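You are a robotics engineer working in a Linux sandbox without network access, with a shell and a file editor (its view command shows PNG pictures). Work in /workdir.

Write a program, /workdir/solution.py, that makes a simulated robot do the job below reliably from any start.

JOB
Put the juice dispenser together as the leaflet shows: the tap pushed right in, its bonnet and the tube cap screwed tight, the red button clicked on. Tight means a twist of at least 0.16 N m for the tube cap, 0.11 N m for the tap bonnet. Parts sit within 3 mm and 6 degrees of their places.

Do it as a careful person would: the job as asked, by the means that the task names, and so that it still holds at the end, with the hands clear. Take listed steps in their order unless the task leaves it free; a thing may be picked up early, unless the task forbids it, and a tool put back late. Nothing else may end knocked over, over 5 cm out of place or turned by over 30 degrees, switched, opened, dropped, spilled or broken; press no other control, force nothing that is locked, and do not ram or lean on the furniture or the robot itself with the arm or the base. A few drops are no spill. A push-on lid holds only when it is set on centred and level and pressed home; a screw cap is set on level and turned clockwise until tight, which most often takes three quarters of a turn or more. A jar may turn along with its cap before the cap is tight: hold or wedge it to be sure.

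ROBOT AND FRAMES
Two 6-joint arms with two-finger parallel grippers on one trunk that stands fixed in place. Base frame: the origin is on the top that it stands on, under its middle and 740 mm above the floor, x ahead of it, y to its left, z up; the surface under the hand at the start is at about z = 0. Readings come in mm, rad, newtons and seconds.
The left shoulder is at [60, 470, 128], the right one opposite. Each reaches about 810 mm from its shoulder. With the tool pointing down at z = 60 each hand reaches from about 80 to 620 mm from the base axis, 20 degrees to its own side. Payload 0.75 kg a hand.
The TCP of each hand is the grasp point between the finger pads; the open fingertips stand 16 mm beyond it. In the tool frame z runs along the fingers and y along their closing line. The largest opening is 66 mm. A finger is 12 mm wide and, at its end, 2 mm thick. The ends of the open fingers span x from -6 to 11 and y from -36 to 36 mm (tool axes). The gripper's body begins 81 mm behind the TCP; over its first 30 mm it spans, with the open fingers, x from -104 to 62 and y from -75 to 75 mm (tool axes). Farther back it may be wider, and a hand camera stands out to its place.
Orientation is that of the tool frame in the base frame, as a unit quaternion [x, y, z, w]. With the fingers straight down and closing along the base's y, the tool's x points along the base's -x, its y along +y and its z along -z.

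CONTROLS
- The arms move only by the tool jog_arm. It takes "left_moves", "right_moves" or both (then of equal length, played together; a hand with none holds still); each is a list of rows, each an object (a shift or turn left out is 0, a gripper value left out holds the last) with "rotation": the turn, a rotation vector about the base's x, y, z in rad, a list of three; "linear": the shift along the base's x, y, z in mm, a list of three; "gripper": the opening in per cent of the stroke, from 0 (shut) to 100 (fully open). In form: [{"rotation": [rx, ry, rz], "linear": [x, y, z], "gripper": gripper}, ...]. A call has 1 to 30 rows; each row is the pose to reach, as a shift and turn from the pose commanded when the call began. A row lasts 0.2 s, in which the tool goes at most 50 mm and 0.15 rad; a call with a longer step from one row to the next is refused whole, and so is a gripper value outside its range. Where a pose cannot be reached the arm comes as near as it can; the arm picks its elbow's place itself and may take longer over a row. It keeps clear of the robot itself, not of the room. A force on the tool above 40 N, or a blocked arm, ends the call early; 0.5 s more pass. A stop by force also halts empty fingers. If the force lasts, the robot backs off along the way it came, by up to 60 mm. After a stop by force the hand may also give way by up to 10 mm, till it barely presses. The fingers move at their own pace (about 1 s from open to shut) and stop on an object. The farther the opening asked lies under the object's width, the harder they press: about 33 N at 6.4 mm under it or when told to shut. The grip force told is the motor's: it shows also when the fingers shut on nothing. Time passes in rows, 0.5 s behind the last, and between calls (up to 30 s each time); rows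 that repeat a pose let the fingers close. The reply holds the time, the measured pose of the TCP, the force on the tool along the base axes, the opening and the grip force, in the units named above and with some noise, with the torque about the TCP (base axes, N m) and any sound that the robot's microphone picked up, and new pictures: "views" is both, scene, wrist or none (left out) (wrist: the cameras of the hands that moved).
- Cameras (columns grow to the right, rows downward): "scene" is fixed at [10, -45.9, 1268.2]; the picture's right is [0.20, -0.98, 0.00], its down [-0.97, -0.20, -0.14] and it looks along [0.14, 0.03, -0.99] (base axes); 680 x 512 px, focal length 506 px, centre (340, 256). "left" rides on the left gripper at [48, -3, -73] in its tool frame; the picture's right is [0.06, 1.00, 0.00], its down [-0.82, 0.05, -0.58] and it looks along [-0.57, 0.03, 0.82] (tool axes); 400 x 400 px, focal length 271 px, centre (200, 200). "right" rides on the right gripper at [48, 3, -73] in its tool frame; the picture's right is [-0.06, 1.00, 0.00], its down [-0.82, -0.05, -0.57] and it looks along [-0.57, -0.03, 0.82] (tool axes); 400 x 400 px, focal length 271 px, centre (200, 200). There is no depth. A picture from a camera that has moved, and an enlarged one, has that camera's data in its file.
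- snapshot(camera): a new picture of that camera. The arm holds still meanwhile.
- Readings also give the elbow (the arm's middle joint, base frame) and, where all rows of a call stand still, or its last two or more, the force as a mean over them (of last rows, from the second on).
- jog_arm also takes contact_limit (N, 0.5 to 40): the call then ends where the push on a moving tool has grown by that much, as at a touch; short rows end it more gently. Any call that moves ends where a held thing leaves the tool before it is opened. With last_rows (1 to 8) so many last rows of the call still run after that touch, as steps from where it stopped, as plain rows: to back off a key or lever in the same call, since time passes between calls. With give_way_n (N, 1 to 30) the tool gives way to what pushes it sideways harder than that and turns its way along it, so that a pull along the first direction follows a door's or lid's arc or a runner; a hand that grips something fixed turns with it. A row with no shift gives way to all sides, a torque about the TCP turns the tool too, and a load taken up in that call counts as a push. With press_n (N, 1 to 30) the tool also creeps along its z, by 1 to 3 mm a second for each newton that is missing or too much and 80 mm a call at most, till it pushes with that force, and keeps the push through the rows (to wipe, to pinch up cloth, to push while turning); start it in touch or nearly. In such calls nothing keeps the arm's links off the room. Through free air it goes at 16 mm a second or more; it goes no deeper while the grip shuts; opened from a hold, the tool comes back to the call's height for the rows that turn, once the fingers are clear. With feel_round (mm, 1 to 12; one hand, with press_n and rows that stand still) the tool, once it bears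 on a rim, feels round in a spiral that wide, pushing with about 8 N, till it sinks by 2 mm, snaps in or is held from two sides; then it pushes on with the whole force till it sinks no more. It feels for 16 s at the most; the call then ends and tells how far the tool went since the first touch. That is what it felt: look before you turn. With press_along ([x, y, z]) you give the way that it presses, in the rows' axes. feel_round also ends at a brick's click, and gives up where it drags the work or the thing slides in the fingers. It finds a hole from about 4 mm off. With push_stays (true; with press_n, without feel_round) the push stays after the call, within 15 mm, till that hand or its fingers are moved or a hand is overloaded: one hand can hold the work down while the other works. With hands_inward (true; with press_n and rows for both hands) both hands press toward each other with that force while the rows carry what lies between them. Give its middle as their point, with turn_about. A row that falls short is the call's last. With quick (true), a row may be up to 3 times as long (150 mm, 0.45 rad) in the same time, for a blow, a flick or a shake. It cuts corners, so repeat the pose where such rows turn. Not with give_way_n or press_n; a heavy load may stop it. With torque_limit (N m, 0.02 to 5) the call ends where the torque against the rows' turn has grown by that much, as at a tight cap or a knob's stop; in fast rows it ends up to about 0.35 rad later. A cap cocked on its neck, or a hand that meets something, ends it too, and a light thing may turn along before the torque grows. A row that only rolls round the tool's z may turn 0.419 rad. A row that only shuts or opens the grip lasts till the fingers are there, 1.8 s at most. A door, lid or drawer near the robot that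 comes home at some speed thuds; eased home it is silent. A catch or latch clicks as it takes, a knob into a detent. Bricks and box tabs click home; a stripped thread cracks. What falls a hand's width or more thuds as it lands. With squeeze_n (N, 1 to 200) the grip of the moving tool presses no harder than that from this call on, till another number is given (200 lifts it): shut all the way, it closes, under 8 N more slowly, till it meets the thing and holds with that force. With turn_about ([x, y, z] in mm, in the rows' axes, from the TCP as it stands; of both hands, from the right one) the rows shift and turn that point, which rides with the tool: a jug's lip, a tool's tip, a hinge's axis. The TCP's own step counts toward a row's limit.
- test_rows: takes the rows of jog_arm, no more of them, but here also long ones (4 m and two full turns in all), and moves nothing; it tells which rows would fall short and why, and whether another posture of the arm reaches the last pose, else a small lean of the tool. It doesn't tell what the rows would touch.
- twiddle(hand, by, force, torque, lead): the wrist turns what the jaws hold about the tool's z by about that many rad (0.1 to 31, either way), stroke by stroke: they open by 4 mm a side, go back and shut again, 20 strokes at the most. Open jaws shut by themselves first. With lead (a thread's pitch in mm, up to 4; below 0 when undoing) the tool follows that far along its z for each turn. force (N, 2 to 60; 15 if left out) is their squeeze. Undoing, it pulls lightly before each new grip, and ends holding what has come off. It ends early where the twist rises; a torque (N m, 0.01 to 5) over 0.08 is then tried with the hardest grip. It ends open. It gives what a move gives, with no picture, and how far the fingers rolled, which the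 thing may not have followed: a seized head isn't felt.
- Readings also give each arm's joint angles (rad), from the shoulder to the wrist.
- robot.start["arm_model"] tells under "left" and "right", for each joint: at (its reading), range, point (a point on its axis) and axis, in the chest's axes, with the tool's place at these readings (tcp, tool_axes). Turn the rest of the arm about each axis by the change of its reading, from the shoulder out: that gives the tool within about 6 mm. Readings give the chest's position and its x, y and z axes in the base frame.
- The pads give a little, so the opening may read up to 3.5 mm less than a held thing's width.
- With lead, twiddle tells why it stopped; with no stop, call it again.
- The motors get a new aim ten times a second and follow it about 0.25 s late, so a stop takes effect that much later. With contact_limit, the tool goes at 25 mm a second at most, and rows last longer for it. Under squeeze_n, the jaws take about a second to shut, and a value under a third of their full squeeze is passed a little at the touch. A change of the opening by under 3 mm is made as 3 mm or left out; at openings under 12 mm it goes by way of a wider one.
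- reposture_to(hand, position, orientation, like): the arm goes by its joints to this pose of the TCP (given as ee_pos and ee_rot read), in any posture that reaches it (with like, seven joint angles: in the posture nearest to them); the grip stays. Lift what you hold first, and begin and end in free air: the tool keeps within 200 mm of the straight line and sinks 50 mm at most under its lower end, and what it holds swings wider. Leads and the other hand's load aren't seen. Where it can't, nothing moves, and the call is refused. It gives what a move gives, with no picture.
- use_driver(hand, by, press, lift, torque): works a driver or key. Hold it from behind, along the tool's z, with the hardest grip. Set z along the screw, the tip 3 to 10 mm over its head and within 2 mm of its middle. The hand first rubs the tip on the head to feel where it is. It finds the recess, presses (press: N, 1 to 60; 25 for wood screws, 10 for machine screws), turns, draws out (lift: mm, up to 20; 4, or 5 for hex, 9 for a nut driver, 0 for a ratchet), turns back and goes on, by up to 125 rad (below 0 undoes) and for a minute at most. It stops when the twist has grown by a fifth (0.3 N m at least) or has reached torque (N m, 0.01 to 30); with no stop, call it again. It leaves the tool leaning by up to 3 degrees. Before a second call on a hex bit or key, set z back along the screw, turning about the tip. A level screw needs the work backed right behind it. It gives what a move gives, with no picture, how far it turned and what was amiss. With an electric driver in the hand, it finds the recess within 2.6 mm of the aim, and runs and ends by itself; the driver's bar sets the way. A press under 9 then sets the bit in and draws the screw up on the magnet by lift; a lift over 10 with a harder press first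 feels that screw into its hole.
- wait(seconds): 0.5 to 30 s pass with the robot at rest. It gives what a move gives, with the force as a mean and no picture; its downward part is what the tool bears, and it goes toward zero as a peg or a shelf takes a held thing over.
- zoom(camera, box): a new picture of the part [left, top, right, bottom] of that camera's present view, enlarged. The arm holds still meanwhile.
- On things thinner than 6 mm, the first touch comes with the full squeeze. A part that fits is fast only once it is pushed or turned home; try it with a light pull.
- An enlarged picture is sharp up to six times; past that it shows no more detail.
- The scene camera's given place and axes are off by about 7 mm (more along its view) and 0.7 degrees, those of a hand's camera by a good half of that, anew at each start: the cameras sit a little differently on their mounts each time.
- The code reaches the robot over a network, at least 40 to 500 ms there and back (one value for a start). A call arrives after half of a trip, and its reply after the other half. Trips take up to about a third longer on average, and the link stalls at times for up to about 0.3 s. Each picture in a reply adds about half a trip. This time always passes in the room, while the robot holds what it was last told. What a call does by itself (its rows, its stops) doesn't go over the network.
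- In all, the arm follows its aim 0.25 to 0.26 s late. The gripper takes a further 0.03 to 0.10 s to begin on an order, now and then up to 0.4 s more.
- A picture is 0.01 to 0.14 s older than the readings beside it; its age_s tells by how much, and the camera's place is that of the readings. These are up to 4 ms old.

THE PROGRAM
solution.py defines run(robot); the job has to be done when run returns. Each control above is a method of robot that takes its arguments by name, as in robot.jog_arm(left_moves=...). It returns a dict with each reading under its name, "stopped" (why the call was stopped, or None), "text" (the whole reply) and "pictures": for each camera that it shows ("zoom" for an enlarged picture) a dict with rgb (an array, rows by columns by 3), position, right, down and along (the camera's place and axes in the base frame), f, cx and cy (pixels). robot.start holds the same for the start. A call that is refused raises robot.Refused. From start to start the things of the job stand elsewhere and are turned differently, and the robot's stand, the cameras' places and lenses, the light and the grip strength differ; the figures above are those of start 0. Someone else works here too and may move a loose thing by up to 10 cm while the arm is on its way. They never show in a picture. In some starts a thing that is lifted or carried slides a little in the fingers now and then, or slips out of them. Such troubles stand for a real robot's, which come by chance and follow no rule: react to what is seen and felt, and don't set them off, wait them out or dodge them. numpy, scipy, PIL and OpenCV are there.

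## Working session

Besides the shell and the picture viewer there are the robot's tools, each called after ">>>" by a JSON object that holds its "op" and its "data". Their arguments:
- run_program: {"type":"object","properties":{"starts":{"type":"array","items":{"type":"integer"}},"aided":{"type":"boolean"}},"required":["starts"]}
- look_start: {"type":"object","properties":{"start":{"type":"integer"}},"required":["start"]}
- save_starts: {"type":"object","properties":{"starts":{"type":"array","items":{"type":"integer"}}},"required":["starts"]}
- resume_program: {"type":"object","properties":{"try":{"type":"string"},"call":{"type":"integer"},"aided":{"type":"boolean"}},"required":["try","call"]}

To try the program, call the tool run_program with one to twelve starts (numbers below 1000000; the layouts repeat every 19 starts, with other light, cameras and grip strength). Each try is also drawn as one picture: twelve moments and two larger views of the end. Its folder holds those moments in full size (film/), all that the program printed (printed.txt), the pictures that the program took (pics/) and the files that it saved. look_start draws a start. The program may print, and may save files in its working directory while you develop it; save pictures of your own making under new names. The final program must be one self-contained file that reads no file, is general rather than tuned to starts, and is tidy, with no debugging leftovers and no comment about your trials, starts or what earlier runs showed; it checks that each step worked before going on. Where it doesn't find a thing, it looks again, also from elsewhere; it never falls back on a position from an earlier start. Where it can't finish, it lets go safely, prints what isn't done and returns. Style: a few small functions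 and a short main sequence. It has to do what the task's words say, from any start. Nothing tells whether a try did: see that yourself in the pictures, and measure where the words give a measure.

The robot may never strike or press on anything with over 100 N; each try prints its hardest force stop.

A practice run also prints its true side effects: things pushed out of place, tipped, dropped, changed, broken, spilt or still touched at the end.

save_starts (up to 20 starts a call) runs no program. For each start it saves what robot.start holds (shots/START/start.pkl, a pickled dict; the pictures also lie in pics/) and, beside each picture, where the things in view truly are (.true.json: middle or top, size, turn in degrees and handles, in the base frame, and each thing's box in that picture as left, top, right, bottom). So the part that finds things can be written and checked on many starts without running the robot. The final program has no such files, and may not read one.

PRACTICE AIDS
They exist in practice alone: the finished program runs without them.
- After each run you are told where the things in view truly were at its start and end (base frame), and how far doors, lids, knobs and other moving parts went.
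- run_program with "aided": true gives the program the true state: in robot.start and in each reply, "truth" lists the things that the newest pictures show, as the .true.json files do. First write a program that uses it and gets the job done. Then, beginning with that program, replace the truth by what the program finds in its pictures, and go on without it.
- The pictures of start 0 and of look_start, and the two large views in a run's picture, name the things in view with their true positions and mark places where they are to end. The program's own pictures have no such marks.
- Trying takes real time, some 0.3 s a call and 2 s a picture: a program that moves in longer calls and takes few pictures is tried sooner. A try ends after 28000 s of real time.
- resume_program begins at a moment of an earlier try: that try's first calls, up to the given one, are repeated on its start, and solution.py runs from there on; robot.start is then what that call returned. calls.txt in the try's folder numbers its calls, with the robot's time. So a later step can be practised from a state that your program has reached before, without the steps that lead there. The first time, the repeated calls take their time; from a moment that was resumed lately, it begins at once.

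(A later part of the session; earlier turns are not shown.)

```bash
cd /workdir; cat src/d_robot.py src/e_handling.py
```

```text
# ---------------------------------------------------------------- the arms

FULL_GAP = 66.0
# Cross-sections of a finger: z, lowest x, highest x, inner and outer face beyond the half gap.
FINGER = np.array([(16, -3, 9, 0, 2), (8, -6, 12, 0.5, 5), (0, -8, 14, 1, 8), (-10, -12, 16, 2, 11), (-20, -15, 19, 2.5, 15),
                   (-30, -19, 23, 3, 20), (-40, -23, 27, 4, 25), (-52, -28, 35, 5, 28), (-62, -28, 33, 6, 28),
                   (-72, -20, 25, 6, 28)])
# Spheres (x, y, z, radius) that stand for the gripper's body and its cameras.
GRIPPER = np.array([(x, y, z, 10) for x in (-10, 14) for y in range(-68, 69, 17) for z in (-88, -98)]
                   + [(35, 0, -90, 8), (53, 0, -90, 17), (-50, 0, -128, 15), (-8, 0, -122, 36), (-8, 0, -160, 38), (0, 0, -200, 42)]
                   + [(x, y, z, 19) for x, z in ((-97, -119), (-80, -124)) for y in (-12, 12)], float)
COARSE = np.r_[0:8 * len(FINGER):7, -len(GRIPPER) - 14:0]
ARM_BASE = [Tube(113, -128, -44), Tube(50, -128, 50)]
PLAY = np.array([0.5] * 3 + [0.008] * 3)
# Half the dead band that friction leaves between each joint's command and its reading.
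DEAD_BAND = np.radians([0.1, 0.65, 0.55, 0.1, 0.2, 0.1])


def finger_corners(gap, side, grow=0.0):
    """Corners of one finger in the tool frame, four for each cross-section."""
    return np.array([[(x, side * (gap / 2 + y), z + grow) for x in (x0 - grow, x1 + grow) for y in (y0 - grow, y1 + grow)]
                     for z, x0, x1, y0, y1 in FINGER])


class Arm:
    """One arm. Its methods take true poses and make up for calibration errors and joint friction."""

    def __init__(self, cell, name, side):
        self.cell, self.name, self.side = cell, name, side
        self.held, self.grip = None, None
        self.read(cell.robot.start)
        self.command, self.sag = self.reading, np.zeros(6)
        self.lens = View(cell.robot.start['pictures'][name], self)

    def read(self, reply):
        self.reading = shift(*reply[self.name + '_ee_pos'])
        self.reading[:3, :3] = Rotation.from_quat(reply[self.name + '_ee_rot']).as_matrix()
        self.gap, self.force = reply[self.name + '_finger_gap'], np.array(reply[self.name + '_contact_force'])
        self.moment = np.array(reply[self.name + '_moment'])
        self.q = self.nearest(self.reading, np.delete(reply[self.name + '_joint angles'], 2))

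    def nearest(self, pose, q):
        """The joints for a pose, if they lie close to the given ones."""
        exact = joints_for(self.side, pose)
        return exact if np.abs(exact - q).max() < 0.5 else q

    @property
    def joints(self):
        return self.q + self.cell.survey.offsets(self.side)

    @property
    def pose(self):
        return chain(self.side, self.joints)[-1]

    @property
    def other(self):
        return next(arm for arm in self.cell.arms if arm is not self)

    def spheres(self, q, gap):
        """Centres and radii of spheres that fill the arm, for one posture or many."""
        frames = chain(self.side, q)
        fingers = np.concatenate([finger_corners(gap, side).reshape(-1, 3) for side in (-1, 1)])
        shoulder, elbow, wrist = (frames[j][..., None, :3, 3] for j in (1, 2, 4))
        share = np.linspace(0, 1, 7)[:, None]
        centres = [apply(frames[-1], np.r_[fingers, GRIPPER[:, :3]]),
                   elbow + share * (wrist - elbow), shoulder + share * (elbow - shoulder)]
        return np.concatenate(centres, -2), np.r_[np.zeros(len(fingers)), GRIPPER[:, 3], [38] * 7, [48] * 7]

    def room_beside(self, q, other_q):
        """The room between this arm and the other one, less the margin that the robot insists on."""
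        (own, radii), (others, sizes) = self.spheres(q, FULL_GAP), self.other.spheres(other_q, self.other.gap)
        gaps = norm(own[..., COARSE, None, :] - others[..., None, COARSE, :], axis=-1) - radii[COARSE, None] - sizes[COARSE]
        return gaps.min((-1, -2)) - 15

    def rows(self, poses):
        base = self.command
        return [{'linear': (pose[:3, 3] - base[:3, 3]).tolist(), 'rotation': to_vector(pose @ inv(base))[3:].tolist()}
                for pose in poses]

    def jog(self, poses, gap=None, **options):
        """Commands poses as the motors read them; tells why the motion stopped early, if it did."""
        poses = [step for a, b in zip([self.command, *poses], poses) for step in between(a, b, 45, 0.14)]
        for first in range(0, len(poses), 30):
            batch = poses[first:first + 30]
            rows = self.rows(batch)
            if gap is not None:
                rows[0]['gripper'] = float(np.clip(100 * gap / FULL_GAP, 0, 100))
            reply = self.cell.call('jog_arm', **{self.name + '_moves': rows}, **options)
            stopped = reply.get('stopped') or ('out of reach' if 'out of reach' in reply['text'] else None)
            self.command = batch[-1]
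            if stopped or 'press_n' in options or 'give_way_n' in options:
                self.command = chain(self.side, self.q + self.sag)[-1]
            if stopped:
                return stopped

    def follow(self, path, pace=35, free=True, **options):
        """Goes through postures, leading each joint by its dead band; free means that nothing is touched."""
        start = anchor = self.q
        lead, way, poses = self.nearest(self.command, start) - start, np.zeros(6), []
        for goal in np.array(path) - self.cell.survey.offsets(self.side):
            goal = np.where(np.abs(goal - anchor) > 0.0008, goal, anchor)
            way = np.where(goal != anchor, np.sign(goal - anchor), way)
            lead = np.where(way != 0, self.sag + way * DEAD_BAND, lead)
            probe = chain(self.side, np.linspace(anchor, goal, 9))[-1]
            length, angle = np.max([apart(a, b) for a, b in zip(probe, probe[1:])], axis=0) * 8
            count = int(max(length / pace, angle / min(0.1, pace / 150))) + 1
            poses += list(chain(self.side, np.linspace(anchor, goal, count + 1)[1:] + lead)[-1])
            anchor = goal
        stopped = self.jog(poses + poses[-1:], **options)
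        if free and not stopped:
            lag = self.nearest(self.command, self.q) - self.q
            moved = (way != 0) & (np.abs(self.q - start) > 0.002)
            self.sag = np.where(moved, lag - way * DEAD_BAND, np.clip(self.sag, lag - DEAD_BAND, lag + DEAD_BAND))
        return stopped

    def glide(self, goal, pace=12, **options):
        """Moves the tool on a straight line."""
        path = joints_for(self.side, np.array(between(self.pose, goal, pace, 0.08)))
        if np.isnan(path).any() or np.abs(np.diff(np.r_[[self.joints], path], axis=0)).max() > 1:
            raise Trouble(f'the {self.name} arm cannot go straight to its goal')
        return self.follow(path, 1.3 * pace, **options)

    def settle(self, goal, tolerance=(0.6, 0.6, 1.5)):
        """Creeps up to a pose in free air, till it is within the tolerances along the base's axes."""
        for attempt in range(12):
            error = np.r_[goal[:3, 3] - self.pose[:3, 3], to_vector(goal @ inv(self.pose))[3:]]
            if (np.abs(error) < np.r_[tolerance, [0.012] * 3] * (1 + attempt / 10)).all():
                break
            if self.jog([nudged(self.command, 0.65 * error)]):
                break

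    def push(self, goal, way, force, beyond=4.0, step=3.0, give=0.0):
        """Presses on along a direction till the force is met or the goal is passed; tells how far short it ended.

        The tool keeps to the line through the goal, or gives way sideways by so many mm a newton.
        """
        for _ in range(40):
            error = np.r_[goal[:3, 3] - self.pose[:3, 3], to_vector(goal @ inv(self.pose))[3:]]
            short, pressure = error[:3] @ way, -self.force @ way
            if pressure > force or short < -beyond:
                break
            error[:3] -= short * way
            error = 0.6 * (error - error.clip(-PLAY, PLAY))
            if give:
                error[:3] = give * (self.force + pressure * way)
            command = nudged(self.command, error + np.r_[step * way, 0, 0, 0])
            if self.jog([command, command]):
                break
        return (goal[:3, 3] - self.pose[:3, 3]) @ way

    def relax(self):
        """Takes the strain off the joints without moving."""
        self.jog(between(self.command, chain(self.side, self.q + self.sag)[-1], 6, 0.03))

    def set_gap(self, gap, **options):
        self.jog([self.command], gap, **options)


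# ---------------------------------------------------------------- the workplace

class Thing:
    def __init__(self, name):
        self.name, self.model, self.pose, self.place = name, MODELS[name], None, None


class Cell:
    """The robot, what it knows about the things, and ways to look and to move among them."""

    def __init__(self, robot):
        self.robot, self.survey = robot, Survey()
        self.things = {name: Thing(name) for name in MODELS}
        self.things['pole'].pose = np.eye(4)
        self.arms = self.left, self.right = Arm(self, 'left', 1), Arm(self, 'right', -1)
        self.random = np.random.default_rng(0)

    def call(self, control, **arguments):
        self.reply = getattr(self.robot, control)(**arguments)
        for arm in self.arms:
            if arm.name + '_ee_pos' in self.reply:
                arm.read(self.reply)
            if arm.held:
                arm.held.pose = arm.pose @ arm.grip
        return self.reply

    def expect(self, thing, pose, covariance):
        """Notes that a thing now rests about there."""
        thing.pose, thing.place = pose, self.survey.add_place(pose, covariance)

    def hand_view(self, arm, point=None, zoom=2):
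        """A new picture from the hand, enlarged about the point if one is given."""
        if point is None:
            view = View(self.call('snapshot', camera=arm.name)['pictures'][arm.name], arm)
        else:
            lens, half = arm.lens, arm.lens.size / 2 / zoom
            middle = np.clip(lens.pixels(apply(inv(arm.pose @ self.survey.mount(lens)), point)), half, lens.size - half)
            box = np.r_[middle - half, middle + half].astype(int).tolist()
            view = View(self.call('zoom', camera=arm.name, box=box)['pictures']['zoom'], arm)
        into = inv(self.survey.mount(view))
        for side in -1, 1:
            corners = apply(into, finger_corners(arm.gap, side, 1.2))
            for a, b in zip(corners[:8], corners[1:]):
                view.cover(np.r_[a, b])
        return view

    def known(self, but=()):
        return [thing for thing in self.things.values() if thing.pose is not None and thing not in but]

    def match(self, view, thing, guess, covariance):
        into = inv(self.survey.camera(view)[0])
        view.blockers = [(other.model, into @ other.pose) for other in self.known(but=[thing])]
        return best_fit(view, thing.model, guess, covariance)

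    def sight(self, view, thing, least=0.4):
        """Measures a resting thing in a view; tells whether it was there."""
        fit = self.match(view, thing, *self.survey.predict(view, thing.place))
        if fit.score < least * CLARITY.get(thing.name, 1) or fit.surprise > 6:
            return False
        self.survey.add(view, thing.place, fit)
        self.survey.solve()
        thing.pose = self.survey.camera(view)[0] @ fit.pose
        return True

    def sight_held(self, view, least=0.35):
        """Measures how the held thing sits in the fingers; tells whether it was there."""
        arm, mount = view.arm, self.survey.mount(view)
        carry = adjoint(inv(arm.grip))
        play = carry @ np.diag(np.square([2, 1, 1.5, 0.03, 0.05, 0.02])) @ carry.T
        fit = self.match(view, arm.held, inv(mount) @ arm.grip, play)
        if fit.score < least * CLARITY.get(arm.held.name, 1):
            return False
        arm.grip = mount @ fit.pose
        arm.held.pose = arm.pose @ arm.grip
        return True

    def clearance(self, arm, q, gap=None, but=(), load=None):
        """The least distance from the arm, and from a load (thing, grip), to everything else."""
        centres, radii = arm.spheres(q, arm.gap if gap is None else gap)
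        room = np.min(centres[..., Z] - radii + 15 * (radii == 0), axis=-1)
        room = np.minimum(room, np.min((distance(ARM_BASE, shift(*SHOULDER[arm.side]), centres) - radii)[..., :-14], -1))
        if load:
            points = apply(load[1], surface_points(load[0].name))
            centres = np.concatenate([centres, apply(chain(arm.side, q)[-1], points)], -2)
            radii, but = np.r_[radii, np.zeros(len(points))], [*but, load[0]]
            room = np.minimum(room, np.min(centres[..., -len(points):, Z], axis=-1))
        for thing in self.known(but):
            near = norm(centres[..., :2] - thing.pose[:2, 3], axis=-1) - radii < EXTENT[thing.name] + 40
            if near.any():
                gaps = np.full(near.shape, 40.0)
                gaps[near] = distance(thing.model, thing.pose, centres[near]) - np.broadcast_to(radii, near.shape)[near]
                room = np.minimum(room, gaps.min(-1))
        return np.minimum(room, arm.room_beside(q, arm.other.joints))

    def route(self, arm, goal, gap, margin):
        """The shortest chain of postures to the goal that keeps the margin, if a random roadmap holds one."""
        ends, load = np.array([arm.joints, goal]), arm.held and (arm.held, arm.grip)
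        tips, rooms = chain(arm.side, ends)[-1][:, :3, 3], self.clearance(arm, ends, gap, load=load) - 2

        def clear(q):
            needed = rooms + 0.25 * norm(chain(arm.side, q)[-1][:, None, :3, 3] - tips, axis=2)
            return self.clearance(arm, q, gap, load=load) > np.minimum(needed.min(1), margin)

        def passable(a, b):
            return clear(np.linspace(a, b, int(np.abs(b - a).max() / 0.04) + 2)).all()

        if passable(*ends):
            return [goal]
        share, back, fold, scatter = self.random.uniform((-0.4, -0.1, -0.5, 0), (1.4, 1, 0.9, 0.8), (400, 4)).T
        nodes = ends[0] + share.clip(0, 1)[:, None] * (goal - ends[0]) + self.random.normal(size=(400, 6)) * scatter[:, None] ** 3
        nodes[:, [1, 2, 4]] += np.c_[-back, fold, back - fold] * np.sqrt(scatter)[:, None]
        nodes = nodes.clip(LOWEST, HIGHEST)
        nodes = np.r_[ends, nodes[clear(nodes)][:160]]
        costs, tested = norm((nodes[:, None] - nodes) * (1, 1, 1, 0.7, 0.7, 0.3), axis=2) ** 1.3 + 0.1, set()
        for _ in range(400):
            before, way = dijkstra(costs, indices=1, return_predecessors=True)[1], [0]
            while way[-1] != 1 and before[0] >= 0:
                way.append(before[way[-1]])
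            for a, b in set(zip(way, way[1:])) - tested:
                if not passable(nodes[a], nodes[b]):
                    costs[a, b] = costs[b, a] = np.inf
                    break
                tested.add((a, b))
            else:
                return list(nodes[way[1:]])

    def travel(self, arm, goal, gap=None):
        """Takes the arm to a posture, or to a pose, through free air."""
        q = goal if goal.ndim == 1 else joints_for(arm.side, goal)
        if slack(q) < -0.1:
            raise Trouble(f'the {arm.name} arm cannot reach its goal')
        path = next(filter(None, (self.route(arm, q, max(arm.gap, gap or 0), margin) for margin in (22, 16, 10))), None)
        if not path:
            raise Trouble(f'the {arm.name} arm finds no free way')
        stopped = arm.follow(path, 25 if arm.held else 35, gap=gap)
        if stopped:
            raise Trouble(f'the {arm.name} arm was stopped: {stopped}')


def surface_points(name):
    """Points that outline a thing's solid shapes."""
    return np.vstack([apply(s.place, s.edges(np.array([1e3, 0, 0]), 12)[0]) for s in MODELS[name] if s.solid and s.drawn]
                     or [MODELS[name][1].edges(None, 12)[0]])


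EXTENT = {name: norm(surface_points(name)[:, :2], axis=1).max() for name in MODELS}


# ---------------------------------------------------------------- looking with a hand

HAND_CAMERA = np.array([48, 0, -73.0])
FREE_SIGHT = np.array([-np.sin(0.36), 0, np.cos(0.36)])


def viewpoints(cell, arm, point, distances, room, count=400):
    """Free postures in which the hand's camera sees the point ahead of the fingers."""
    rnd = cell.random
    poses = turn(Z, rnd.uniform(-PI, PI, count)) @ turn(Y, rnd.uniform(0, 0.8, count)) @ turn(Z, rnd.uniform(-PI, PI, count))
    poses = poses @ turn(Y, PI)
    poses[:, :3, 3] = point - np.einsum('nij,nj->ni', poses[:, :3, :3],
                                        HAND_CAMERA + rnd.uniform(*distances, (count, 1)) * FREE_SIGHT)
    q = joints_for(arm.side, poses[(poses[:, 2, :3] @ FREE_SIGHT) < -0.7])
    q = q[(slack(q) > 0.05) & (np.abs(q[:, 3]) < 1.3)]
    return q[cell.clearance(arm, q, FULL_GAP) > room] if len(q) else q


def sight_all(cell, view, first):
    """Measures one thing, and then the others that show well."""
    if not cell.sight(view, first):
        return False
    into = inv(cell.survey.camera(view)[0])
    for thing in cell.known(but=[first]):
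        if thing.name in ('stand', 'block', 'grid', 'holder', 'cap', 'tank') and thing.place is not None:
            if view.shows(apply(into @ thing.pose, surface_points(thing.name))).mean() > 0.7:
                cell.sight(view, thing, 0.5)
    return True


def calibrate(cell, arm):
    """Looks at the stand from very different postures."""
    stand = cell.things['stand']
    choices = viewpoints(cell, arm, apply(stand.pose, np.array([0, -20, 100])), (260, 380), 39, 1500)
    weights, chosen = np.array([2, 2, 2, 1.5, 1.5, 0.8]), [choices[norm(choices - arm.joints, axis=1).argmin()]]
    for _ in range(5):
        chosen.append(choices[norm((choices[:, None] - chosen) * weights, axis=2).min(1).argmax()])
    seen = 0
    while chosen:
        cell.travel(arm, chosen.pop(int(norm(np.array(chosen) - arm.joints, axis=1).argmin())), FULL_GAP)
        seen += sight_all(cell, cell.hand_view(arm), stand)
    if seen < 3:
        raise Trouble(f'the {arm.name} hand does not see the stand')


# ---------------------------------------------------------------- grasps

def from_above(z, tilts, x=2.0):
    """Tool poses that close along y on a point at this height, leaning by the given angles."""
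    return np.array([shift(z=z) @ turn(Y, PI + tilt) @ shift(-x, 0, -10) for tilt in tilts])


TILTS = np.radians([0, 8, -8, 16, -16, 24, -24, 32, -32, 40, -40])
HALVES, ROUND = circle(2), circle(36)
# For each part: its width in the fingers, its grasps, and the turns that leave it the same.
GRASPS = {
    'pan': (56, np.concatenate([shift(x) @ from_above(12.5, TILTS) for x in (0, 20, -20, 32, -32)]), HALVES),
    'grid': (46, np.concatenate([shift(x) @ from_above(20.5, TILTS) for x in (0, 20, -20, 30, -30)]), HALVES),
    'block': (56, np.concatenate([shift(x) @ from_above(15, TILTS) for x in (0, 5, -5)]), HALVES),
    'tank': (3, np.concatenate([turn(Z, a) @ shift(y=r) @ from_above(102, TILTS) for a in circle(24) for r in (-63.5, 63.5)]), [0]),
    'tap': (55, np.array([shift(z=-4.5) @ turn(Z, tilt) @ turn(Y, PI / 2) @ turn(Z, a) @ shift(-2.5, 0, -9)
                          for tilt in TILTS for a in (PI / 2, -PI / 2)]), [0]),
    'plunger': (7, from_above(43, TILTS), ROUND),
    'bonnet': (32.6, from_above(9, TILTS, 0), ROUND),
    'button': (22, from_above(9, TILTS), ROUND),
    'tube': (40, from_above(104, TILTS), ROUND),
    'cap': (48.6, from_above(9, TILTS, 0), ROUND),
    'lid': (25.4, from_above(39.5, TILTS), ROUND),
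}


def opening(thing):
    return min(FULL_GAP, GRASPS[thing.name][0] + 22)


def effort(cell, arm, poses, offsets, gap, but):
    """How awkward it is to be at each pose and at these offsets from it; infinite where it cannot be."""
    ways = np.stack([poses] + [offset @ poses for offset in offsets], 1)
    q = joints_for(arm.side, ways)
    free = slack(q).min(1)
    free[np.abs(q[:, 1:] - q[:, :1]).max((1, 2)) > 1] = -1
    cost, ok = np.full(len(poses), np.inf), free > 0
    if ok.any():
        room = cell.clearance(arm, q[ok], gap, but).min(1)
        cost[ok] = (np.where(room > 0, 0.08 * np.maximum(15 - room, 0), np.inf)
                    + 4 * np.maximum(0.35 - free[ok], 0) + 0.1 * np.abs(q[ok, 0, 5]))
    return cost


def best_turn(cell, arm, thing, pose, grasps, offsets, gap):
    """For each grasp the least effort with the thing at this pose, and the tool pose that gives it."""
    poses = (pose @ turn(Z, GRASPS[thing.name][2]))[None] @ grasps[:, None]
    cost = effort(cell, arm, poses.reshape(-1, 4, 4), offsets, gap, [thing]).reshape(poses.shape[:2])
    return cost.min(1), poses[np.arange(len(grasps)), cost.argmin(1)]


def plan_grasp(cell, arm, thing, goal, away):
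    """The effort and the grasp with which the arm best takes the thing from where it is to the goal."""
    width, grasps, _ = GRASPS[thing.name]
    fetch, poses = best_turn(cell, arm, thing, thing.pose, grasps, [shift(z=30), shift(z=60)], opening(thing))
    bring, _ = best_turn(cell, arm, thing, goal, grasps, [shift(*away / 2), shift(*away)], width + 4)
    lean, slant = (np.arccos((-poses[:, Z, :3] @ way).clip(-1, 1)) for way in ((0, 0, 1), FREE_SIGHT))
    cost = fetch + bring + 2 * lean + slant + 0.01 * np.abs(grasps[:, X, 3])
    return cost.min(), inv(thing.pose) @ poses[cost.argmin()]


def pick(cell, arm, thing, grasp):
    """Closes in on the thing by sight, grips it and lifts it; tells whether it is in the hand."""
    cell.travel(arm, shift(z=60) @ thing.pose @ grasp, opening(thing))
    for height in 25, 0:
        if not cell.sight(cell.hand_view(arm), thing):
            return False
        arm.glide(shift(z=height + 5) @ thing.pose @ grasp)
        arm.settle(shift(z=height) @ thing.pose @ grasp, (1.5, 1.5, 3) if height else (0.8, 0.8, 1.0))
    before = arm.pose
    arm.set_gap(0)
    arm.held, arm.grip, thing.place = thing, inv(before) @ thing.pose, None
    arm.glide(shift(z=40) @ arm.pose)
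    return cell.sight_held(cell.hand_view(arm))
```

```bash
cd /workdir; cat dev/dbg.py dev/ex.py dev/build.py dev/fits.py; cat solution.py
```

```text
import sys,pickle,time,os; sys.path.insert(0,'/workdir/dev')
import numpy as np, cv2, sol
from sol import *
np.set_printoptions(precision=1,suppress=True,linewidth=200)
NAMES={'dispenser stand':'stand','drip pan':'pan','drip grid':'grid','cooling block':'block','juice tank':'tank','tap body':'tap','valve plunger':'plunger','ice tube':'tube','tank lid':'lid','tap bonnet':'bonnet','tap button':'button','tube cap':'cap','tap holder':'holder','leaflet':'leaflet'}
class S: keep=True; calls=0; n=0; truth={}; log=None; t0=time.time(); cell=None
def log(*a):
    if S.log is None: S.log=open('log.txt','a')
    print(*a,file=S.log,flush=True)
def tpose(t):
    n=NAMES[t['name']]; M=shift(*t['centre'])@turn(Z,np.radians(t['yaw']))
    if n=='tap': return M@(turn(Z,-PI/2)@turn(Y,PI/2) if t['tilt']>45 else np.eye(4))@shift(0,-22,4.3)
    M[2,3]=t['foot_top_z'][0] if t['tilt']<1 else t['centre'][2]-t['size'][2]/2
    return M@shift(y={'stand':44.3,'tank':11.3}.get(n,0))
def note(reply):
    for t in reply.get('truth') or []:
        if t['name'] in NAMES: S.truth[NAMES[t['name']]]=t
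def vec(M):
    v=to_vector(M); return np.r_[v[:3],np.degrees(v[3:])]
def overlay(view,model,pose,text='',scale=1.5):
    im=cv2.resize(((view.rgb/255.)**.7*255).astype(np.uint8),None,fx=scale,fy=scale,interpolation=cv2.INTER_CUBIC)
    own,pts,uv,n,_=view.project(model,pose,5)
    for u,v in (uv+.5)*scale-.5: cv2.circle(im,(int(round(u*8)),int(round(v*8))),7,(0,255,0),-1,cv2.LINE_AA,3)
    cv2.putText(im,text,(3,16),0,.55,(255,0,255),1,cv2.LINE_AA); return im
def dump(im,name=''):
    os.makedirs('fit',exist_ok=True); cv2.imwrite('fit/%03d_%s.jpg'%(S.n,name),im[...,::-1],[1,88]); S.n+=1
def wrap(cls,name,after):
    f=getattr(cls,name)
    def g(*a,**k):
        r=f(*a,**k); after(r,*a,**k); return r
    setattr(cls,name,g)
def on_call(r,cell,control,**k):
    S.calls+=1; note(r); S.cell=cell
    extra=' / '.join(l for l in r['text'].split('\n') if l.strip() and not l.startswith(('left_','right_','chest','time_s','truth','pictures')) and 'joints allow a turn' not in l)
    if control not in('snapshot','zoom') and (r.get('stopped') or control!='jog_arm' or set(k)&{'press_n','give_way_n'} or extra):
        log('  #%d t=%.0f'%(S.calls,r.get('time_s',0)),control,{a:b for a,b in k.items() if 'moves' not in a},'STOP:',r.get('stopped'),'|',extra[:500])
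wrap(Cell,'call',on_call)
def on_match(fit,cell,view,thing,guess,cov):
    W=cell.survey.camera(view)[0]@fit.pose; e=''
    if thing.name in S.truth and view.arm: e='vs truth %s'%vec(inv(tpose(S.truth[thing.name]))@W)
    log('  fit %d %s %s score %.2f n %d surprise %.1f moved'%(S.n,view.arm.name if view.arm else 'scene',thing.name,fit.score,fit.count,getattr(fit,'surprise',-1)),vec(inv(guess)@fit.pose),e)
    os.makedirs('fit',exist_ok=True); pickle.dump(dict(name=thing.name,rgb=view.rgb,f=view.f,centre=view.centre,mask=view.mask.astype(bool),blockers=[(next(n for n in MODELS if MODELS[n] is m),p) for m,p in view.blockers],guess=guess,cov=cov,pose=fit.pose,camera=cell.survey.camera(view)[0],truth=S.truth.get(thing.name),held=bool(view.arm and view.arm.held is thing)),open('fit/p%03d_%s.pkl'%(S.n,thing.name),'wb')) if S.keep else 0
    dump(overlay(view,thing.model,fit.pose,'%d %s %.2f'%(S.n,thing.name,fit.score),1.5 if view.arm else 1),thing.name)
wrap(Cell,'match',on_match)
def state(arm,tag='',goal=None):
    log(tag,arm.name,'at',arm.pose[:3,3],'' if goal is None else 'err %s'%np.r_[arm.pose[:3,3]-goal[:3,3],vec(arm.pose@inv(goal))[3:]],'F',arm.force,'M',arm.moment.tolist(),'gap',arm.gap)
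def truth(cell,*names):
    cell.call('snapshot',camera='scene')
    for n in names:
        t=S.truth[n]; log('  TRUTH',n,t['centre'],'yaw',t['yaw'],'tilt',t['tilt'],t['foot_top_z'],'in stand',vec(inv(tpose(S.truth['stand']))@tpose(t)))
def shot(cell,cam,point=None,size=120,tag='shot'):
    p=cell.call('snapshot',camera=cam)['pictures'][cam] if cam!='scene' or point is None else cell.robot.start['pictures'].get('scene') or cell.scene0
    if point is not None:
        v=View(p); X_=apply(inv(v.mount),np.array(point,float)); u=v.pixels(X_); W,H=v.size; hh=min(H/2,max(H/12,size/2*v.f/X_[2])); hw=hh*W/H
        u=np.clip(u,(hw,hh),(W-hw,H-hh)); p=cell.call('zoom',camera=cam,box=[int(x) for x in(u[0]-hw,u[1]-hh,u[0]+hw,u[1]+hh)])['pictures']['zoom']
    im=((p['rgb']/255.)**.7*255).astype(np.uint8); im=cv2.resize(im,None,fx=1.5,fy=1.5,interpolation=cv2.INTER_CUBIC) if cam!='scene' else im
    cv2.putText(im,'%d %s'%(S.n,tag),(3,16),0,.55,(255,0,255),1,cv2.LINE_AA); dump(im,tag)
def checkpoint(cell,name):
    robot,cell.robot=cell.robot,None
    sv=cell.survey; keep=[]
    for v,_,_ in sv.sightings: keep.append((v,dict(v.__dict__))); 
    for v,_ in keep: v.rgb=v.image=v.maps=v.mask=None; v.blockers=[]
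    reply,cell.reply=cell.reply,None
    pickle.dump((cell,S.calls,S.truth),open(name+'.pkl','wb')); cell.robot=robot; cell.reply=reply
    for v,d in keep[::-1]: v.__dict__.update(d)
    log('CHECKPOINT',name,'call',S.calls); print('checkpoint',name,S.calls)
def restore(robot,path):
    cell,S.calls,S.truth=pickle.load(open('/workdir/runs/'+path+'.pkl','rb')); cell.robot=robot; cell.reply=robot.start; S.cell=cell
    for t in cell.things.values(): t.model=MODELS[t.name]
    for a in cell.arms:
        if not hasattr(a,'lens'): a.lens=next(v for v,_,_ in cell.survey.sightings if v.arm is a)
    return cell
def from_truth(cell,start):
    import json
    cell.scene0=cell.robot.start['pictures']['scene']
    for s in('scene','left','right'):
        for t in json.load(open(f'/workdir/shots/{start%19}/pics/000_{s}.true.json'))['things']:
            if t['name'] in NAMES: S.truth[NAMES[t['name']]]=t
    note(cell.robot.start); rng=np.random.default_rng(1)
    for n,t in S.truth.items():
        M=shift(*rng.normal(0,3,2))@tpose(t); c=adjoint(inv(M)@shift(*M[:3,3]))
        cell.expect(cell.things[n],M,c@spread(8,0.3,0.003,0.06)@c.T)

def timed(cls,name):
    f=getattr(cls,name)
    def g(*a,**k):
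        t=time.time(); r=f(*a,**k)
        if time.time()-t>1.0: log('  slow',name,'%.1fs'%(time.time()-t),len(r) if isinstance(r,list) else None)
        return r
    setattr(cls,name,g)
timed(Cell,'route')
from dbg import *
def hover(c,arm,thing,goal,target,away,steps,spin=None):
    tool=lambda d: shift(*away*d)@goal()@inv(arm.grip)
    c.travel(arm,tool(steps[0]))
    for d in steps[1:]:
        v=c.hand_view(arm); c.sight_held(v); c.sight(v,target)
        if d!=steps[-1] or 1: arm.glide(tool(d+3),pace=8)
        arm.settle(tool(d),(.6,.6,1.5) if d==steps[-1] else (1.2,1.2,3)); state(arm,'hover',tool(d))
    return tool
def seen(c,arm,thing,goal,target):
    v=c.hand_view(arm); c.sight(v,target)
    c.sight_held(v) if arm.held else c.sight(v,thing)
    log('in place',vec(inv(goal())@thing.pose))
def release(c,arm,thing,gap,back):
    arm.set_gap(gap); arm.held=None; state(arm,'open')
    c.expect(thing,thing.pose,spread(2,1,.02,.02)); arm.glide(shift(*back)@arm.pose)
def fetch(c,arm,thing,goal0,away):
    t=time.time(); cost,g=plan_grasp(c,arm,thing,goal0(),away); log(thing.name,'cost',cost,vec(g),time.time()-t)
    cost,poses=best_turn(c,arm,thing,goal0(),g[None],[shift(*away/2),shift(*away)],GRASPS[thing.name][0]+4)
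    spin=inv(goal0())@poses[0]@inv(g)
    log(pick(c,arm,thing,g)); state(arm,'picked'); log('grip',vec(arm.grip@g))
    return lambda: goal0()@spin
UP=np.array([0,0,1.])
def side(c,arm,point,direction,dist=(120,150),room=25):
    rnd=c.random; n=4000
    P=turn(Z,rnd.uniform(-PI,PI,n))@turn(Y,rnd.uniform(0.9,1.7,n))@turn(Z,rnd.uniform(-PI,PI,n))@turn(Y,PI)
    P[:,:3,3]=point-np.einsum('nij,nj->ni',P[:,:3,:3],HAND_CAMERA+rnd.uniform(*dist,(n,1))*FREE_SIGHT)
    q=joints_for(arm.side,P); ok=slack(q)>.1; q,P=q[ok],P[ok]; ok=c.clearance(arm,q,66)>room; q,P=q[ok],P[ok]
    c.travel(arm,q[((P[:,:3,:3]@FREE_SIGHT)@direction).argmax()],66)
def zoomed(c,arm,point,tag,half=50):
    v=c.hand_view(arm); u=v.pixels(apply(inv(c.survey.camera(v)[0]),point)); u=np.clip(u,half,400-half)
    p=c.call('zoom',camera=arm.name,box=[int(u[0]-half),int(u[1]-half),int(u[0]+half),int(u[1]+half)])['pictures']['zoom']
    log('zoom',p['rgb'].shape,p['f']); dump(((p['rgb']/255.)**.55*255).astype(np.uint8),tag)
def brace(c,arm,force=6,busy=None):
    tank=c.things['tank']
    G=np.array([turn(Z,a)@shift(0,63.5,120)@turn(Z,b)@turn(X,PI/2+.36)@turn(Z,roll)@shift(x,0,8) for a in np.radians([45,-45,55,-55]) for b in np.radians(range(-50,51,10)) for roll,x in((PI/2,11.3),(-PI/2,-15.7))])
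    P=tank.pose@G; cost=effort(c,arm,shift(z=14)@P,[shift(z=25)],0,[])+np.tile(np.repeat(np.abs(np.radians(range(-50,51,10))),2),4)*.5
    ok=np.isfinite(cost); room=np.min([arm.room_beside(joints_for(arm.side,P[ok]),q) for q in busy],0)
    cost[ok]+=np.where(room>0,.05*np.maximum(40-room,0),np.inf); log('room',room[cost[ok].argmin()],ok.sum())
    g=G[cost.argmin()]; log('brace',cost.min(),cost.argmin(),vec(g)); assert np.isfinite(cost.min())
    c.travel(arm,shift(z=35)@tank.pose@g,0); arm.glide(shift(z=14)@tank.pose@g); arm.settle(shift(z=12)@tank.pose@g,(2,2,2))
    arm.glide(shift(z=6)@tank.pose@g,pace=3); state(arm,'near',tank.pose@g); f0=arm.force[2]
    log('short',arm.push(tank.pose@g,-UP,force+f0,10,2)); state(arm,'braced',tank.pose@g); log('lag',arm.command[:3,3]-arm.pose[:3,3]); return g
def over_stem(c,arm,spin,contact,seat):
    """contact, seat: heights of the held thing's foot below the stem's top"""
    T=c.things; tap,pl=T['tap'],T['plunger']; thing=arm.held
    def tool(d,b=0,e=(0,0)):
        top=apply(pl.pose,np.array([0,0,50.2])); return shift(*top)@turn(Z,heading(tap.pose))@shift(z=d)@spin@inv(arm.grip)@shift(e[0]-b,e[1])
    c.travel(arm,tool(25,30))
    for e in((0,0),(.8,0),(-.8,0),(0,0),(1.4,0),(-1.4,0)):
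        for d,b in((25,30),(9,21)):
            arm.glide(tool(d,b)); v=c.hand_view(arm,tap.pose[:3,3]+(0,0,45),2.2); c.sight_held(v); state(arm.other,'brace'); assert c.sight(v,tap)
            c.expect(pl,tap.pose@shift(z=-6.3),spread(1.,.7,.04,.01)); c.sight(v,pl); log('tap',vec(inv(T['stand'].pose)@tap.pose),'pl',vec(inv(tap.pose)@pl.pose))
        arm.glide(tool(8,0,e),pace=6); arm.settle(tool(6,0,e),(1,1,2)); arm.glide(tool(contact+4,0,e),pace=5)
        arm.settle(tool(contact+3,0,e),(.35,.35,1)); state(arm,'hover',tool(contact+3,0,e)); truth(c,thing.name,'plunger')
        arm.glide(tool(seat,0,e),pace=3,free=False); state(arm,'down',tool(seat,0,e)); truth(c,thing.name,'plunger','tap')
        if arm.pose[2,3]-tool(seat)[2,3]<3.5: return tool
        arm.glide(tool(12,0,e),pace=5)
import glob
open('/workdir/dev/sol.py','w').write(''.join(open(f).read() for f in sorted(glob.glob('/workdir/src/*.py'))))
import sys,glob,cv2,numpy as np
run,idx=sys.argv[1],eval(sys.argv[2]); cols=int(sys.argv[3]) if len(sys.argv)>3 else 3; size=int(sys.argv[4]) if len(sys.argv)>4 else 500
run=sorted(glob.glob('/workdir/runs/*'+run+'*'))[-1]
ims=[]
for i in idx:
    f=glob.glob(run+'/fit/%03d_*'%i)
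    if not f: continue
    im=cv2.imread(f[0]); h,w=im.shape[:2]; im=im[:,(w-h)//2:(w+h)//2] if w>h and len(sys.argv)<6 else im
    im=cv2.resize(im,(size*im.shape[1]//im.shape[0],size),interpolation=cv2.INTER_AREA); cv2.putText(im,f[0].split('/')[-1][:-4],(3,size-6),0,.5,(0,255,255),1,cv2.LINE_AA); ims.append(im)
w=max(i.shape[1] for i in ims); ims=[np.pad(i,((0,0),(0,w-i.shape[1]),(0,0))) for i in ims]; cols=min(cols,len(ims))
while len(ims)%cols: ims.append(ims[0]*0)
cv2.imwrite('/workdir/pics/a.png',np.vstack([np.hstack(ims[i:i+cols]) for i in range(0,len(ims),cols)]))
import sys; sys.path.insert(0,'/workdir/dev')
from ex import *
def tr(c):
    c.call('snapshot',camera='right'); t=S.truth; return 'bonnet %s yaw %s tilt %s | tap %s yaw %s tilt %s'%(t['bonnet']['centre'],t['bonnet']['yaw'],t['bonnet']['tilt'],t['tap']['centre'],t['tap']['yaw'],t['tap']['tilt'])
def run(robot):
    c=restore(robot,'043_start16/boset'); T=c.things; st=T['stand']; tap=T['tap']; tank=T['tank']; L,R=c.arms; pl=T['plunger']; bo=T['bonnet']
    goal=R.pose
    for k in range(3):
        R.jog([nudged(R.command,np.r_[0,0,-2,0,0,0])]*2); state(R,'lower')
    log(tr(c))
    for stroke in range(7):
        for k in range(4):
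            R.jog([nudged(R.command,np.r_[0,0,-.08,0,0,-.25])]*2); log('%d %d'%(stroke,k),R.pose[:3,3],'yaw %.1f lag %.1f'%(np.degrees(heading(R.pose)),vec(R.command@inv(R.reading))[5]),'F',R.force,'M',R.moment.tolist(),tr(c) if k%2 else '')
            if abs(R.moment[2])>.3: checkpoint(c,'tight'); return
        R.relax(); R.set_gap(39); state(R,'open'); log(tr(c))
        P=turn(Z,0)@nudged(R.pose,np.r_[0,0,0,0,0,1.]); P[2,3]=goal[2,3]; R.glide(P); R.settle(P,(1,1,1)); R.set_gap(0); state(R,'regrip')
        R.jog([nudged(R.command,np.r_[0,0,-3,0,0,0])]*2); state(R,'lower')
    checkpoint(c,'tight')
```

```bash
cd /workdir; ls runs | tail -5; ls start0/pics; tail -60 runs/045_start16/log.txt | cut -c1-260; cat runs/045_start16/printed.txt | head; ls runs/045_start16
```

```text
041_start16
042_start16
043_start16
044_start16
045_start16
000_left.json
000_left.png
000_right.json
000_right.png
000_scene.json
000_scene.png
lower right at [141.   -6.1 190.8]  F [1.5 7.9 9.2] M [-0.34, 0.03, 0.0] gap 31.0
lower right at [141.   -6.1 190.6]  F [ 0.7  7.5 11.3] M [-0.38, 0.01, -0.01] gap 31.0
bonnet [139.0, -4.0, 180.0] yaw 1.0 tilt 1 | tap [161.0, -8.0, 150.0] yaw -102.0 tilt 1
0 0 [140.9  -6.  190.6] yaw -176.1 lag -0.5 F [-0.8  0.3  2.8] M [0.07, 0.1, 0.06] 
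0 1 [140.7  -6.6 190.4] yaw 169.3 lag -0.2 F [-0.6 -5.   1.5] M [0.15, 0.12, 0.03] bonnet [139.0, -4.0, 180.0] yaw -27.0 tilt 1 | tap [161.0, -9.0, 151.0] yaw -102.0 tilt 1
0 2 [140.6  -6.4 190.4] yaw 155.2 lag -0.5 F [-1.1 -5.4 -0.1] M [0.1, 0.18, 0.05] 
0 3 [140.7  -6.3 190.3] yaw 140.8 lag -0.4 F [-0.9 -4.5  1.5] M [-0.01, 0.24, 0.02] bonnet [139.0, -5.0, 180.0] yaw -55.0 tilt 1 | tap [161.0, -9.0, 151.0] yaw -102.0 tilt 1
open right at [140.7  -8.1 191.9]  F [ 0.5 -2.8 -1.7] M [0.14, -0.02, 0.01] gap 39.0
bonnet [139.0, -5.0, 180.0] yaw -55.0 tilt 1 | tap [161.0, -10.0, 150.0] yaw -101.0 tilt 1
regrip right at [140.6  -8.3 191.1]  F [1.6 3.5 1.4] M [0.13, 0.02, -0.04] gap 31.2
lower right at [140.6  -8.5 191.1]  F [ 2.  11.   3.8] M [-0.15, 0.1, 0.0] gap 31.2
1 0 [140.5  -8.5 191.2] yaw -175.8 lag -0.4 F [1.1 5.6 1.1] M [-0.02, 0.1, 0.02] 
1 1 [140.2  -9.4 191.4] yaw 169.8 lag -0.3 F [ 0.1  1.1 -0.2] M [0.22, 0.06, 0.04] bonnet [139.0, -7.0, 181.0] yaw -83.0 tilt 2 | tap [161.0, -10.0, 151.0] yaw -101.0 tilt 2
1 2 [139.4 -11.8 193.5] yaw 155.9 lag -0.8 F [-0.4 -6.6 -7.3] M [-0.13, 0.28, 0.11] 
1 3 [139.3 -11.6 193.4] yaw 141.4 lag -0.7 F [-0.8 -3.7 -5.3] M [-0.22, 0.4, 0.09] bonnet [138.0, -9.0, 182.0] yaw -111.0 tilt 3 | tap [160.0, -12.0, 153.0] yaw -100.0 tilt 3
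open right at [139.1 -12.7 195.3]  F [-1.3 -3.1 -2.1] M [0.17, -0.04, 0.01] gap 39.1
bonnet [138.0, -8.0, 179.0] yaw -111.0 tilt 1 | tap [160.0, -12.0, 150.0] yaw -100.0 tilt 1
regrip right at [139.8 -12.2 191.8]  F [2.1 9.9 2. ] M [-0.13, -0.07, 0.03] gap 31.9
lower right at [139.9 -12.3 191.7]  F [ 1.6 10.2  5.9] M [-0.56, -0.06, -0.04] gap 31.9
2 0 [139.3 -12.6 192. ] yaw -174.5 lag -0.7 F [0.3 4.2 0.3] M [-0.14, 0.05, 0.05] 
2 1 [138.5 -14.  192.7] yaw 171.3 lag -0.8 F [-0.2  0.6 -0.4] M [-0.2, 0.12, 0.07] bonnet [137.0, -11.0, 182.0] yaw -138.0 tilt 3 | tap [159.0, -13.0, 152.0] yaw -100.0 tilt 3
2 2 [137.9 -14.7 194. ] yaw 156.9 lag -0.8 F [ 0.8  1.7 -0.6] M [-0.59, 0.3, 0.08] 
2 3 [137.7 -14.4 193.9] yaw 142.7 lag -1.0 F [ 0.4 -3.5 -4.7] M [-0.26, 0.47, 0.14] bonnet [137.0, -12.0, 183.0] yaw -166.0 tilt 3 | tap [159.0, -14.0, 153.0] yaw -99.0 tilt 3
open right at [137.9 -15.5 194.6]  F [-0.2 -4.3 -2.3] M [0.15, 0.0, 0.04] gap 39.3
bonnet [137.0, -10.0, 179.0] yaw -166.0 tilt 1 | tap [159.0, -14.0, 150.0] yaw -99.0 tilt 1
regrip right at [137.6 -15.7 191.3]  F [0.1 7.3 0.3] M [-0.1, 0.02, -0.01] gap 31.6
lower right at [137.6 -15.8 191.2]  F [ 1.1 10.4  4.6] M [-0.69, -0.06, -0.01] gap 31.6
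3 0 [136.8 -16.  191.6] yaw -173.4 lag -0.6 F [0.  2.2 0.1] M [0.03, 0.03, 0.01] 
3 1 [135.6 -17.5 193.8] yaw 172.7 lag -1.1 F [-1.  -2.8 -3.6] M [-0.26, 0.13, 0.1] bonnet [137.0, -14.0, 183.0] yaw 163.0 tilt 3 | tap [159.0, -16.0, 153.0] yaw -98.0 tilt 3
3 2 [135.2 -16.9 194.5] yaw 158.6 lag -1.5 F [-0.8 -2.  -5.3] M [-0.22, 0.26, 0.12] 
3 3 [135.  -16.7 195.2] yaw 144.2 lag -1.5 F [-1.9 -1.  -2.8] M [-0.09, 0.31, 0.12] bonnet [137.0, -15.0, 183.0] yaw 135.0 tilt 3 | tap [159.0, -17.0, 154.0] yaw -98.0 tilt 3
open right at [135.  -17.5 195.6]  F [-0.6 -2.5 -0.8] M [0.06, 0.0, -0.02] gap 38.9
bonnet [137.0, -13.0, 179.0] yaw 134.0 tilt 1 | tap [160.0, -16.0, 150.0] yaw -98.0 tilt 1
regrip right at [135.9 -18.6 193.1]  F [0.8 7.3 3. ] M [-0.21, 0.05, -0.02] gap 31.8
lower right at [136.  -18.6 193.1]  F [0.2 4.8 6.2] M [-0.58, -0.1, -0.03] gap 31.8
4 0 [134.6 -18.4 193. ] yaw -172.5 lag -0.4 F [0.5 2.6 0.5] M [0.01, -0.01, 0.04] 
4 1 [133.7 -19.3 194.6] yaw 173.7 lag -1.0 F [-0.1 -0.4 -3.1] M [-0.18, 0.06, 0.11] bonnet [137.0, -15.0, 181.0] yaw 108.0 tilt 3 | tap [159.0, -17.0, 152.0] yaw -98.0 tilt 3
4 2 [133.  -18.2 194.6] yaw 159.5 lag -1.2 F [-0.7 -1.6 -2.6] M [-0.18, 0.15, 0.14] 
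4 3 [132.9 -17.4 195.3] yaw 145.0 lag -1.1 F [-0.6 -1.2 -3.6] M [-0.07, 0.26, 0.1] bonnet [137.0, -16.0, 182.0] yaw 80.0 tilt 3 | tap [159.0, -17.0, 153.0] yaw -97.0 tilt 3
open right at [132.7 -17.9 197.9]  F [-0.8 -7.1 -2.9] M [0.16, -0.02, 0.01] gap 38.9
bonnet [137.0, -13.0, 179.0] yaw 80.0 tilt 1 | tap [159.0, -16.0, 150.0] yaw -98.0 tilt 1
regrip right at [122.8 -16.9 193.1]  F [-2.5  5.   2.6] M [-0.05, 0.09, 0.0] gap 0.0
lower right at [122.8 -16.9 193.1]  F [-2.9  6.5  4.9] M [-0.16, 0.02, 0.05] gap 0.0
5 0 [122.1 -16.3 192.9] yaw -170.4 lag -1.5 F [-2.   2.9  2.9] M [0.17, 0.06, 0.0] 
5 1 [125.  -20.4 194.7] yaw 174.6 lag -0.9 F [-3.8 -7.5 -2.4] M [0.16, 0.08, 0.04] bonnet [140.0, -3.0, 180.0] yaw 135.0 tilt 3 | tap [161.0, -8.0, 151.0] yaw -102.0 tilt 3
5 2 [124.9 -20.1 194.8] yaw 160.5 lag -1.1 F [-3.1 -7.8 -1.9] M [0.18, 0.09, 0.07] 
5 3 [128.3 -20.4 195. ] yaw 145.8 lag -0.9 F [-1.5 -7.4 -3. ] M [0.18, 0.08, 0.04] bonnet [140.0, -1.0, 180.0] yaw 146.0 tilt 3 | tap [161.0, -7.0, 151.0] yaw -102.0 tilt 3
open right at [122.6 -21.5 196.6]  F [-2.5 -2.6  0. ] M [0.06, -0.02, 0.06] gap 38.2
bonnet [143.0, 14.0, 182.0] yaw 138.0 tilt 6 | tap [163.0, 4.0, 154.0] yaw -109.0 tilt 6
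regrip right at [123.  -21.1 191.9]  F [2.4 7.1 2.1] M [-0.04, 0.08, 0.0] gap 0.0
lower right at [123.2 -20.5 190.7]  F [1.7 6.9 0.6] M [-0.15, 0.04, 0.01] gap 0.0
6 0 [124.8 -20.8 190.5] yaw -170.5 lag -0.1 F [1.7 4.1 1.2] M [0.18, 0.05, 0.0] 
6 1 [123.6 -24.3 195. ] yaw 174.8 lag 0.0 F [-0.7 -4.5 -1.8] M [0.11, 0.01, 0.03] bonnet [141.0, 9.0, 180.0] yaw 133.0 tilt 2 | tap [163.0, 1.0, 152.0] yaw -107.0 tilt 2
6 2 [123.1 -23.5 195.6] yaw 160.7 lag -0.2 F [ 0.3 -7.1 -2.4] M [0.17, 0.0, 0.08] 
6 3 [123.2 -23.8 195.5] yaw 146.0 lag 0.0 F [ 0.8 -7.2 -3.7] M [0.15, 0.06, 0.07] bonnet [141.0, 8.0, 180.0] yaw 133.0 tilt 2 | tap [163.0, 1.0, 152.0] yaw -107.0 tilt 2
open right at [122.4 -24.8 196.3]  F [-0.9 -2.2 -1.1] M [0.08, 0.0, 0.05] gap 38.7
bonnet [142.0, 11.0, 181.0] yaw 130.0 tilt 3 | tap [163.0, 3.0, 152.0] yaw -108.0 tilt 3
regrip right at [122.9 -24.8 190.7]  F [ 1.9  7.  -0.2] M [-0.05, 0.04, 0.0] gap 0.0
lower right at [122.8 -24.8 189.4]  F [1.  6.4 1.7] M [-0.16, 0.07, -0.01] gap 0.0
CHECKPOINT tight call 490
checkpoint tight 490
calls.txt
film
film.png
log.txt
pics
printed.txt
solution.py
tight.pkl
```

View /workdir/start0/pics/000_scene.png

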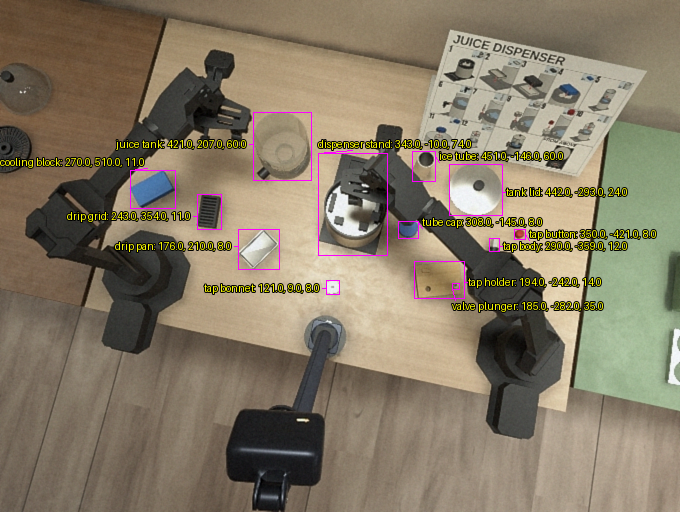

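```bash
cd /workdir; ls pics | head -50; ls runs/001*/pics runs/002*/pics 2>/dev/null | head -40
```

```text
a.png
b.png
c.png
lay0.png
lay12.png
lay18.png
lay6.png
runs/001_start0/pics:
000_left.json
000_left.png
000_right.json
000_right.png
000_scene.json
000_scene.png
001_zoom.json
001_zoom.png
002_zoom.json
002_zoom.png
003_zoom.json
003_zoom.png
004_zoom.json
004_zoom.png
005_zoom.json
005_zoom.png
```

```bash
cd /workdir; python3 -c "
import cv2,numpy as np
ims=[cv2.imread('runs/001_start0/pics/00%d_zoom.png'%i) for i in range(1,6)]
print([i.shape for i in ims])
cv2.imwrite('pics/b.png',np.vstack([np.hstack(ims[0:2]),np.hstack(ims[2:4])]))
"
```

```text
[(512, 680, 3), (512, 680, 3), (512, 680, 3), (512, 680, 3), (512, 680, 3)]
```

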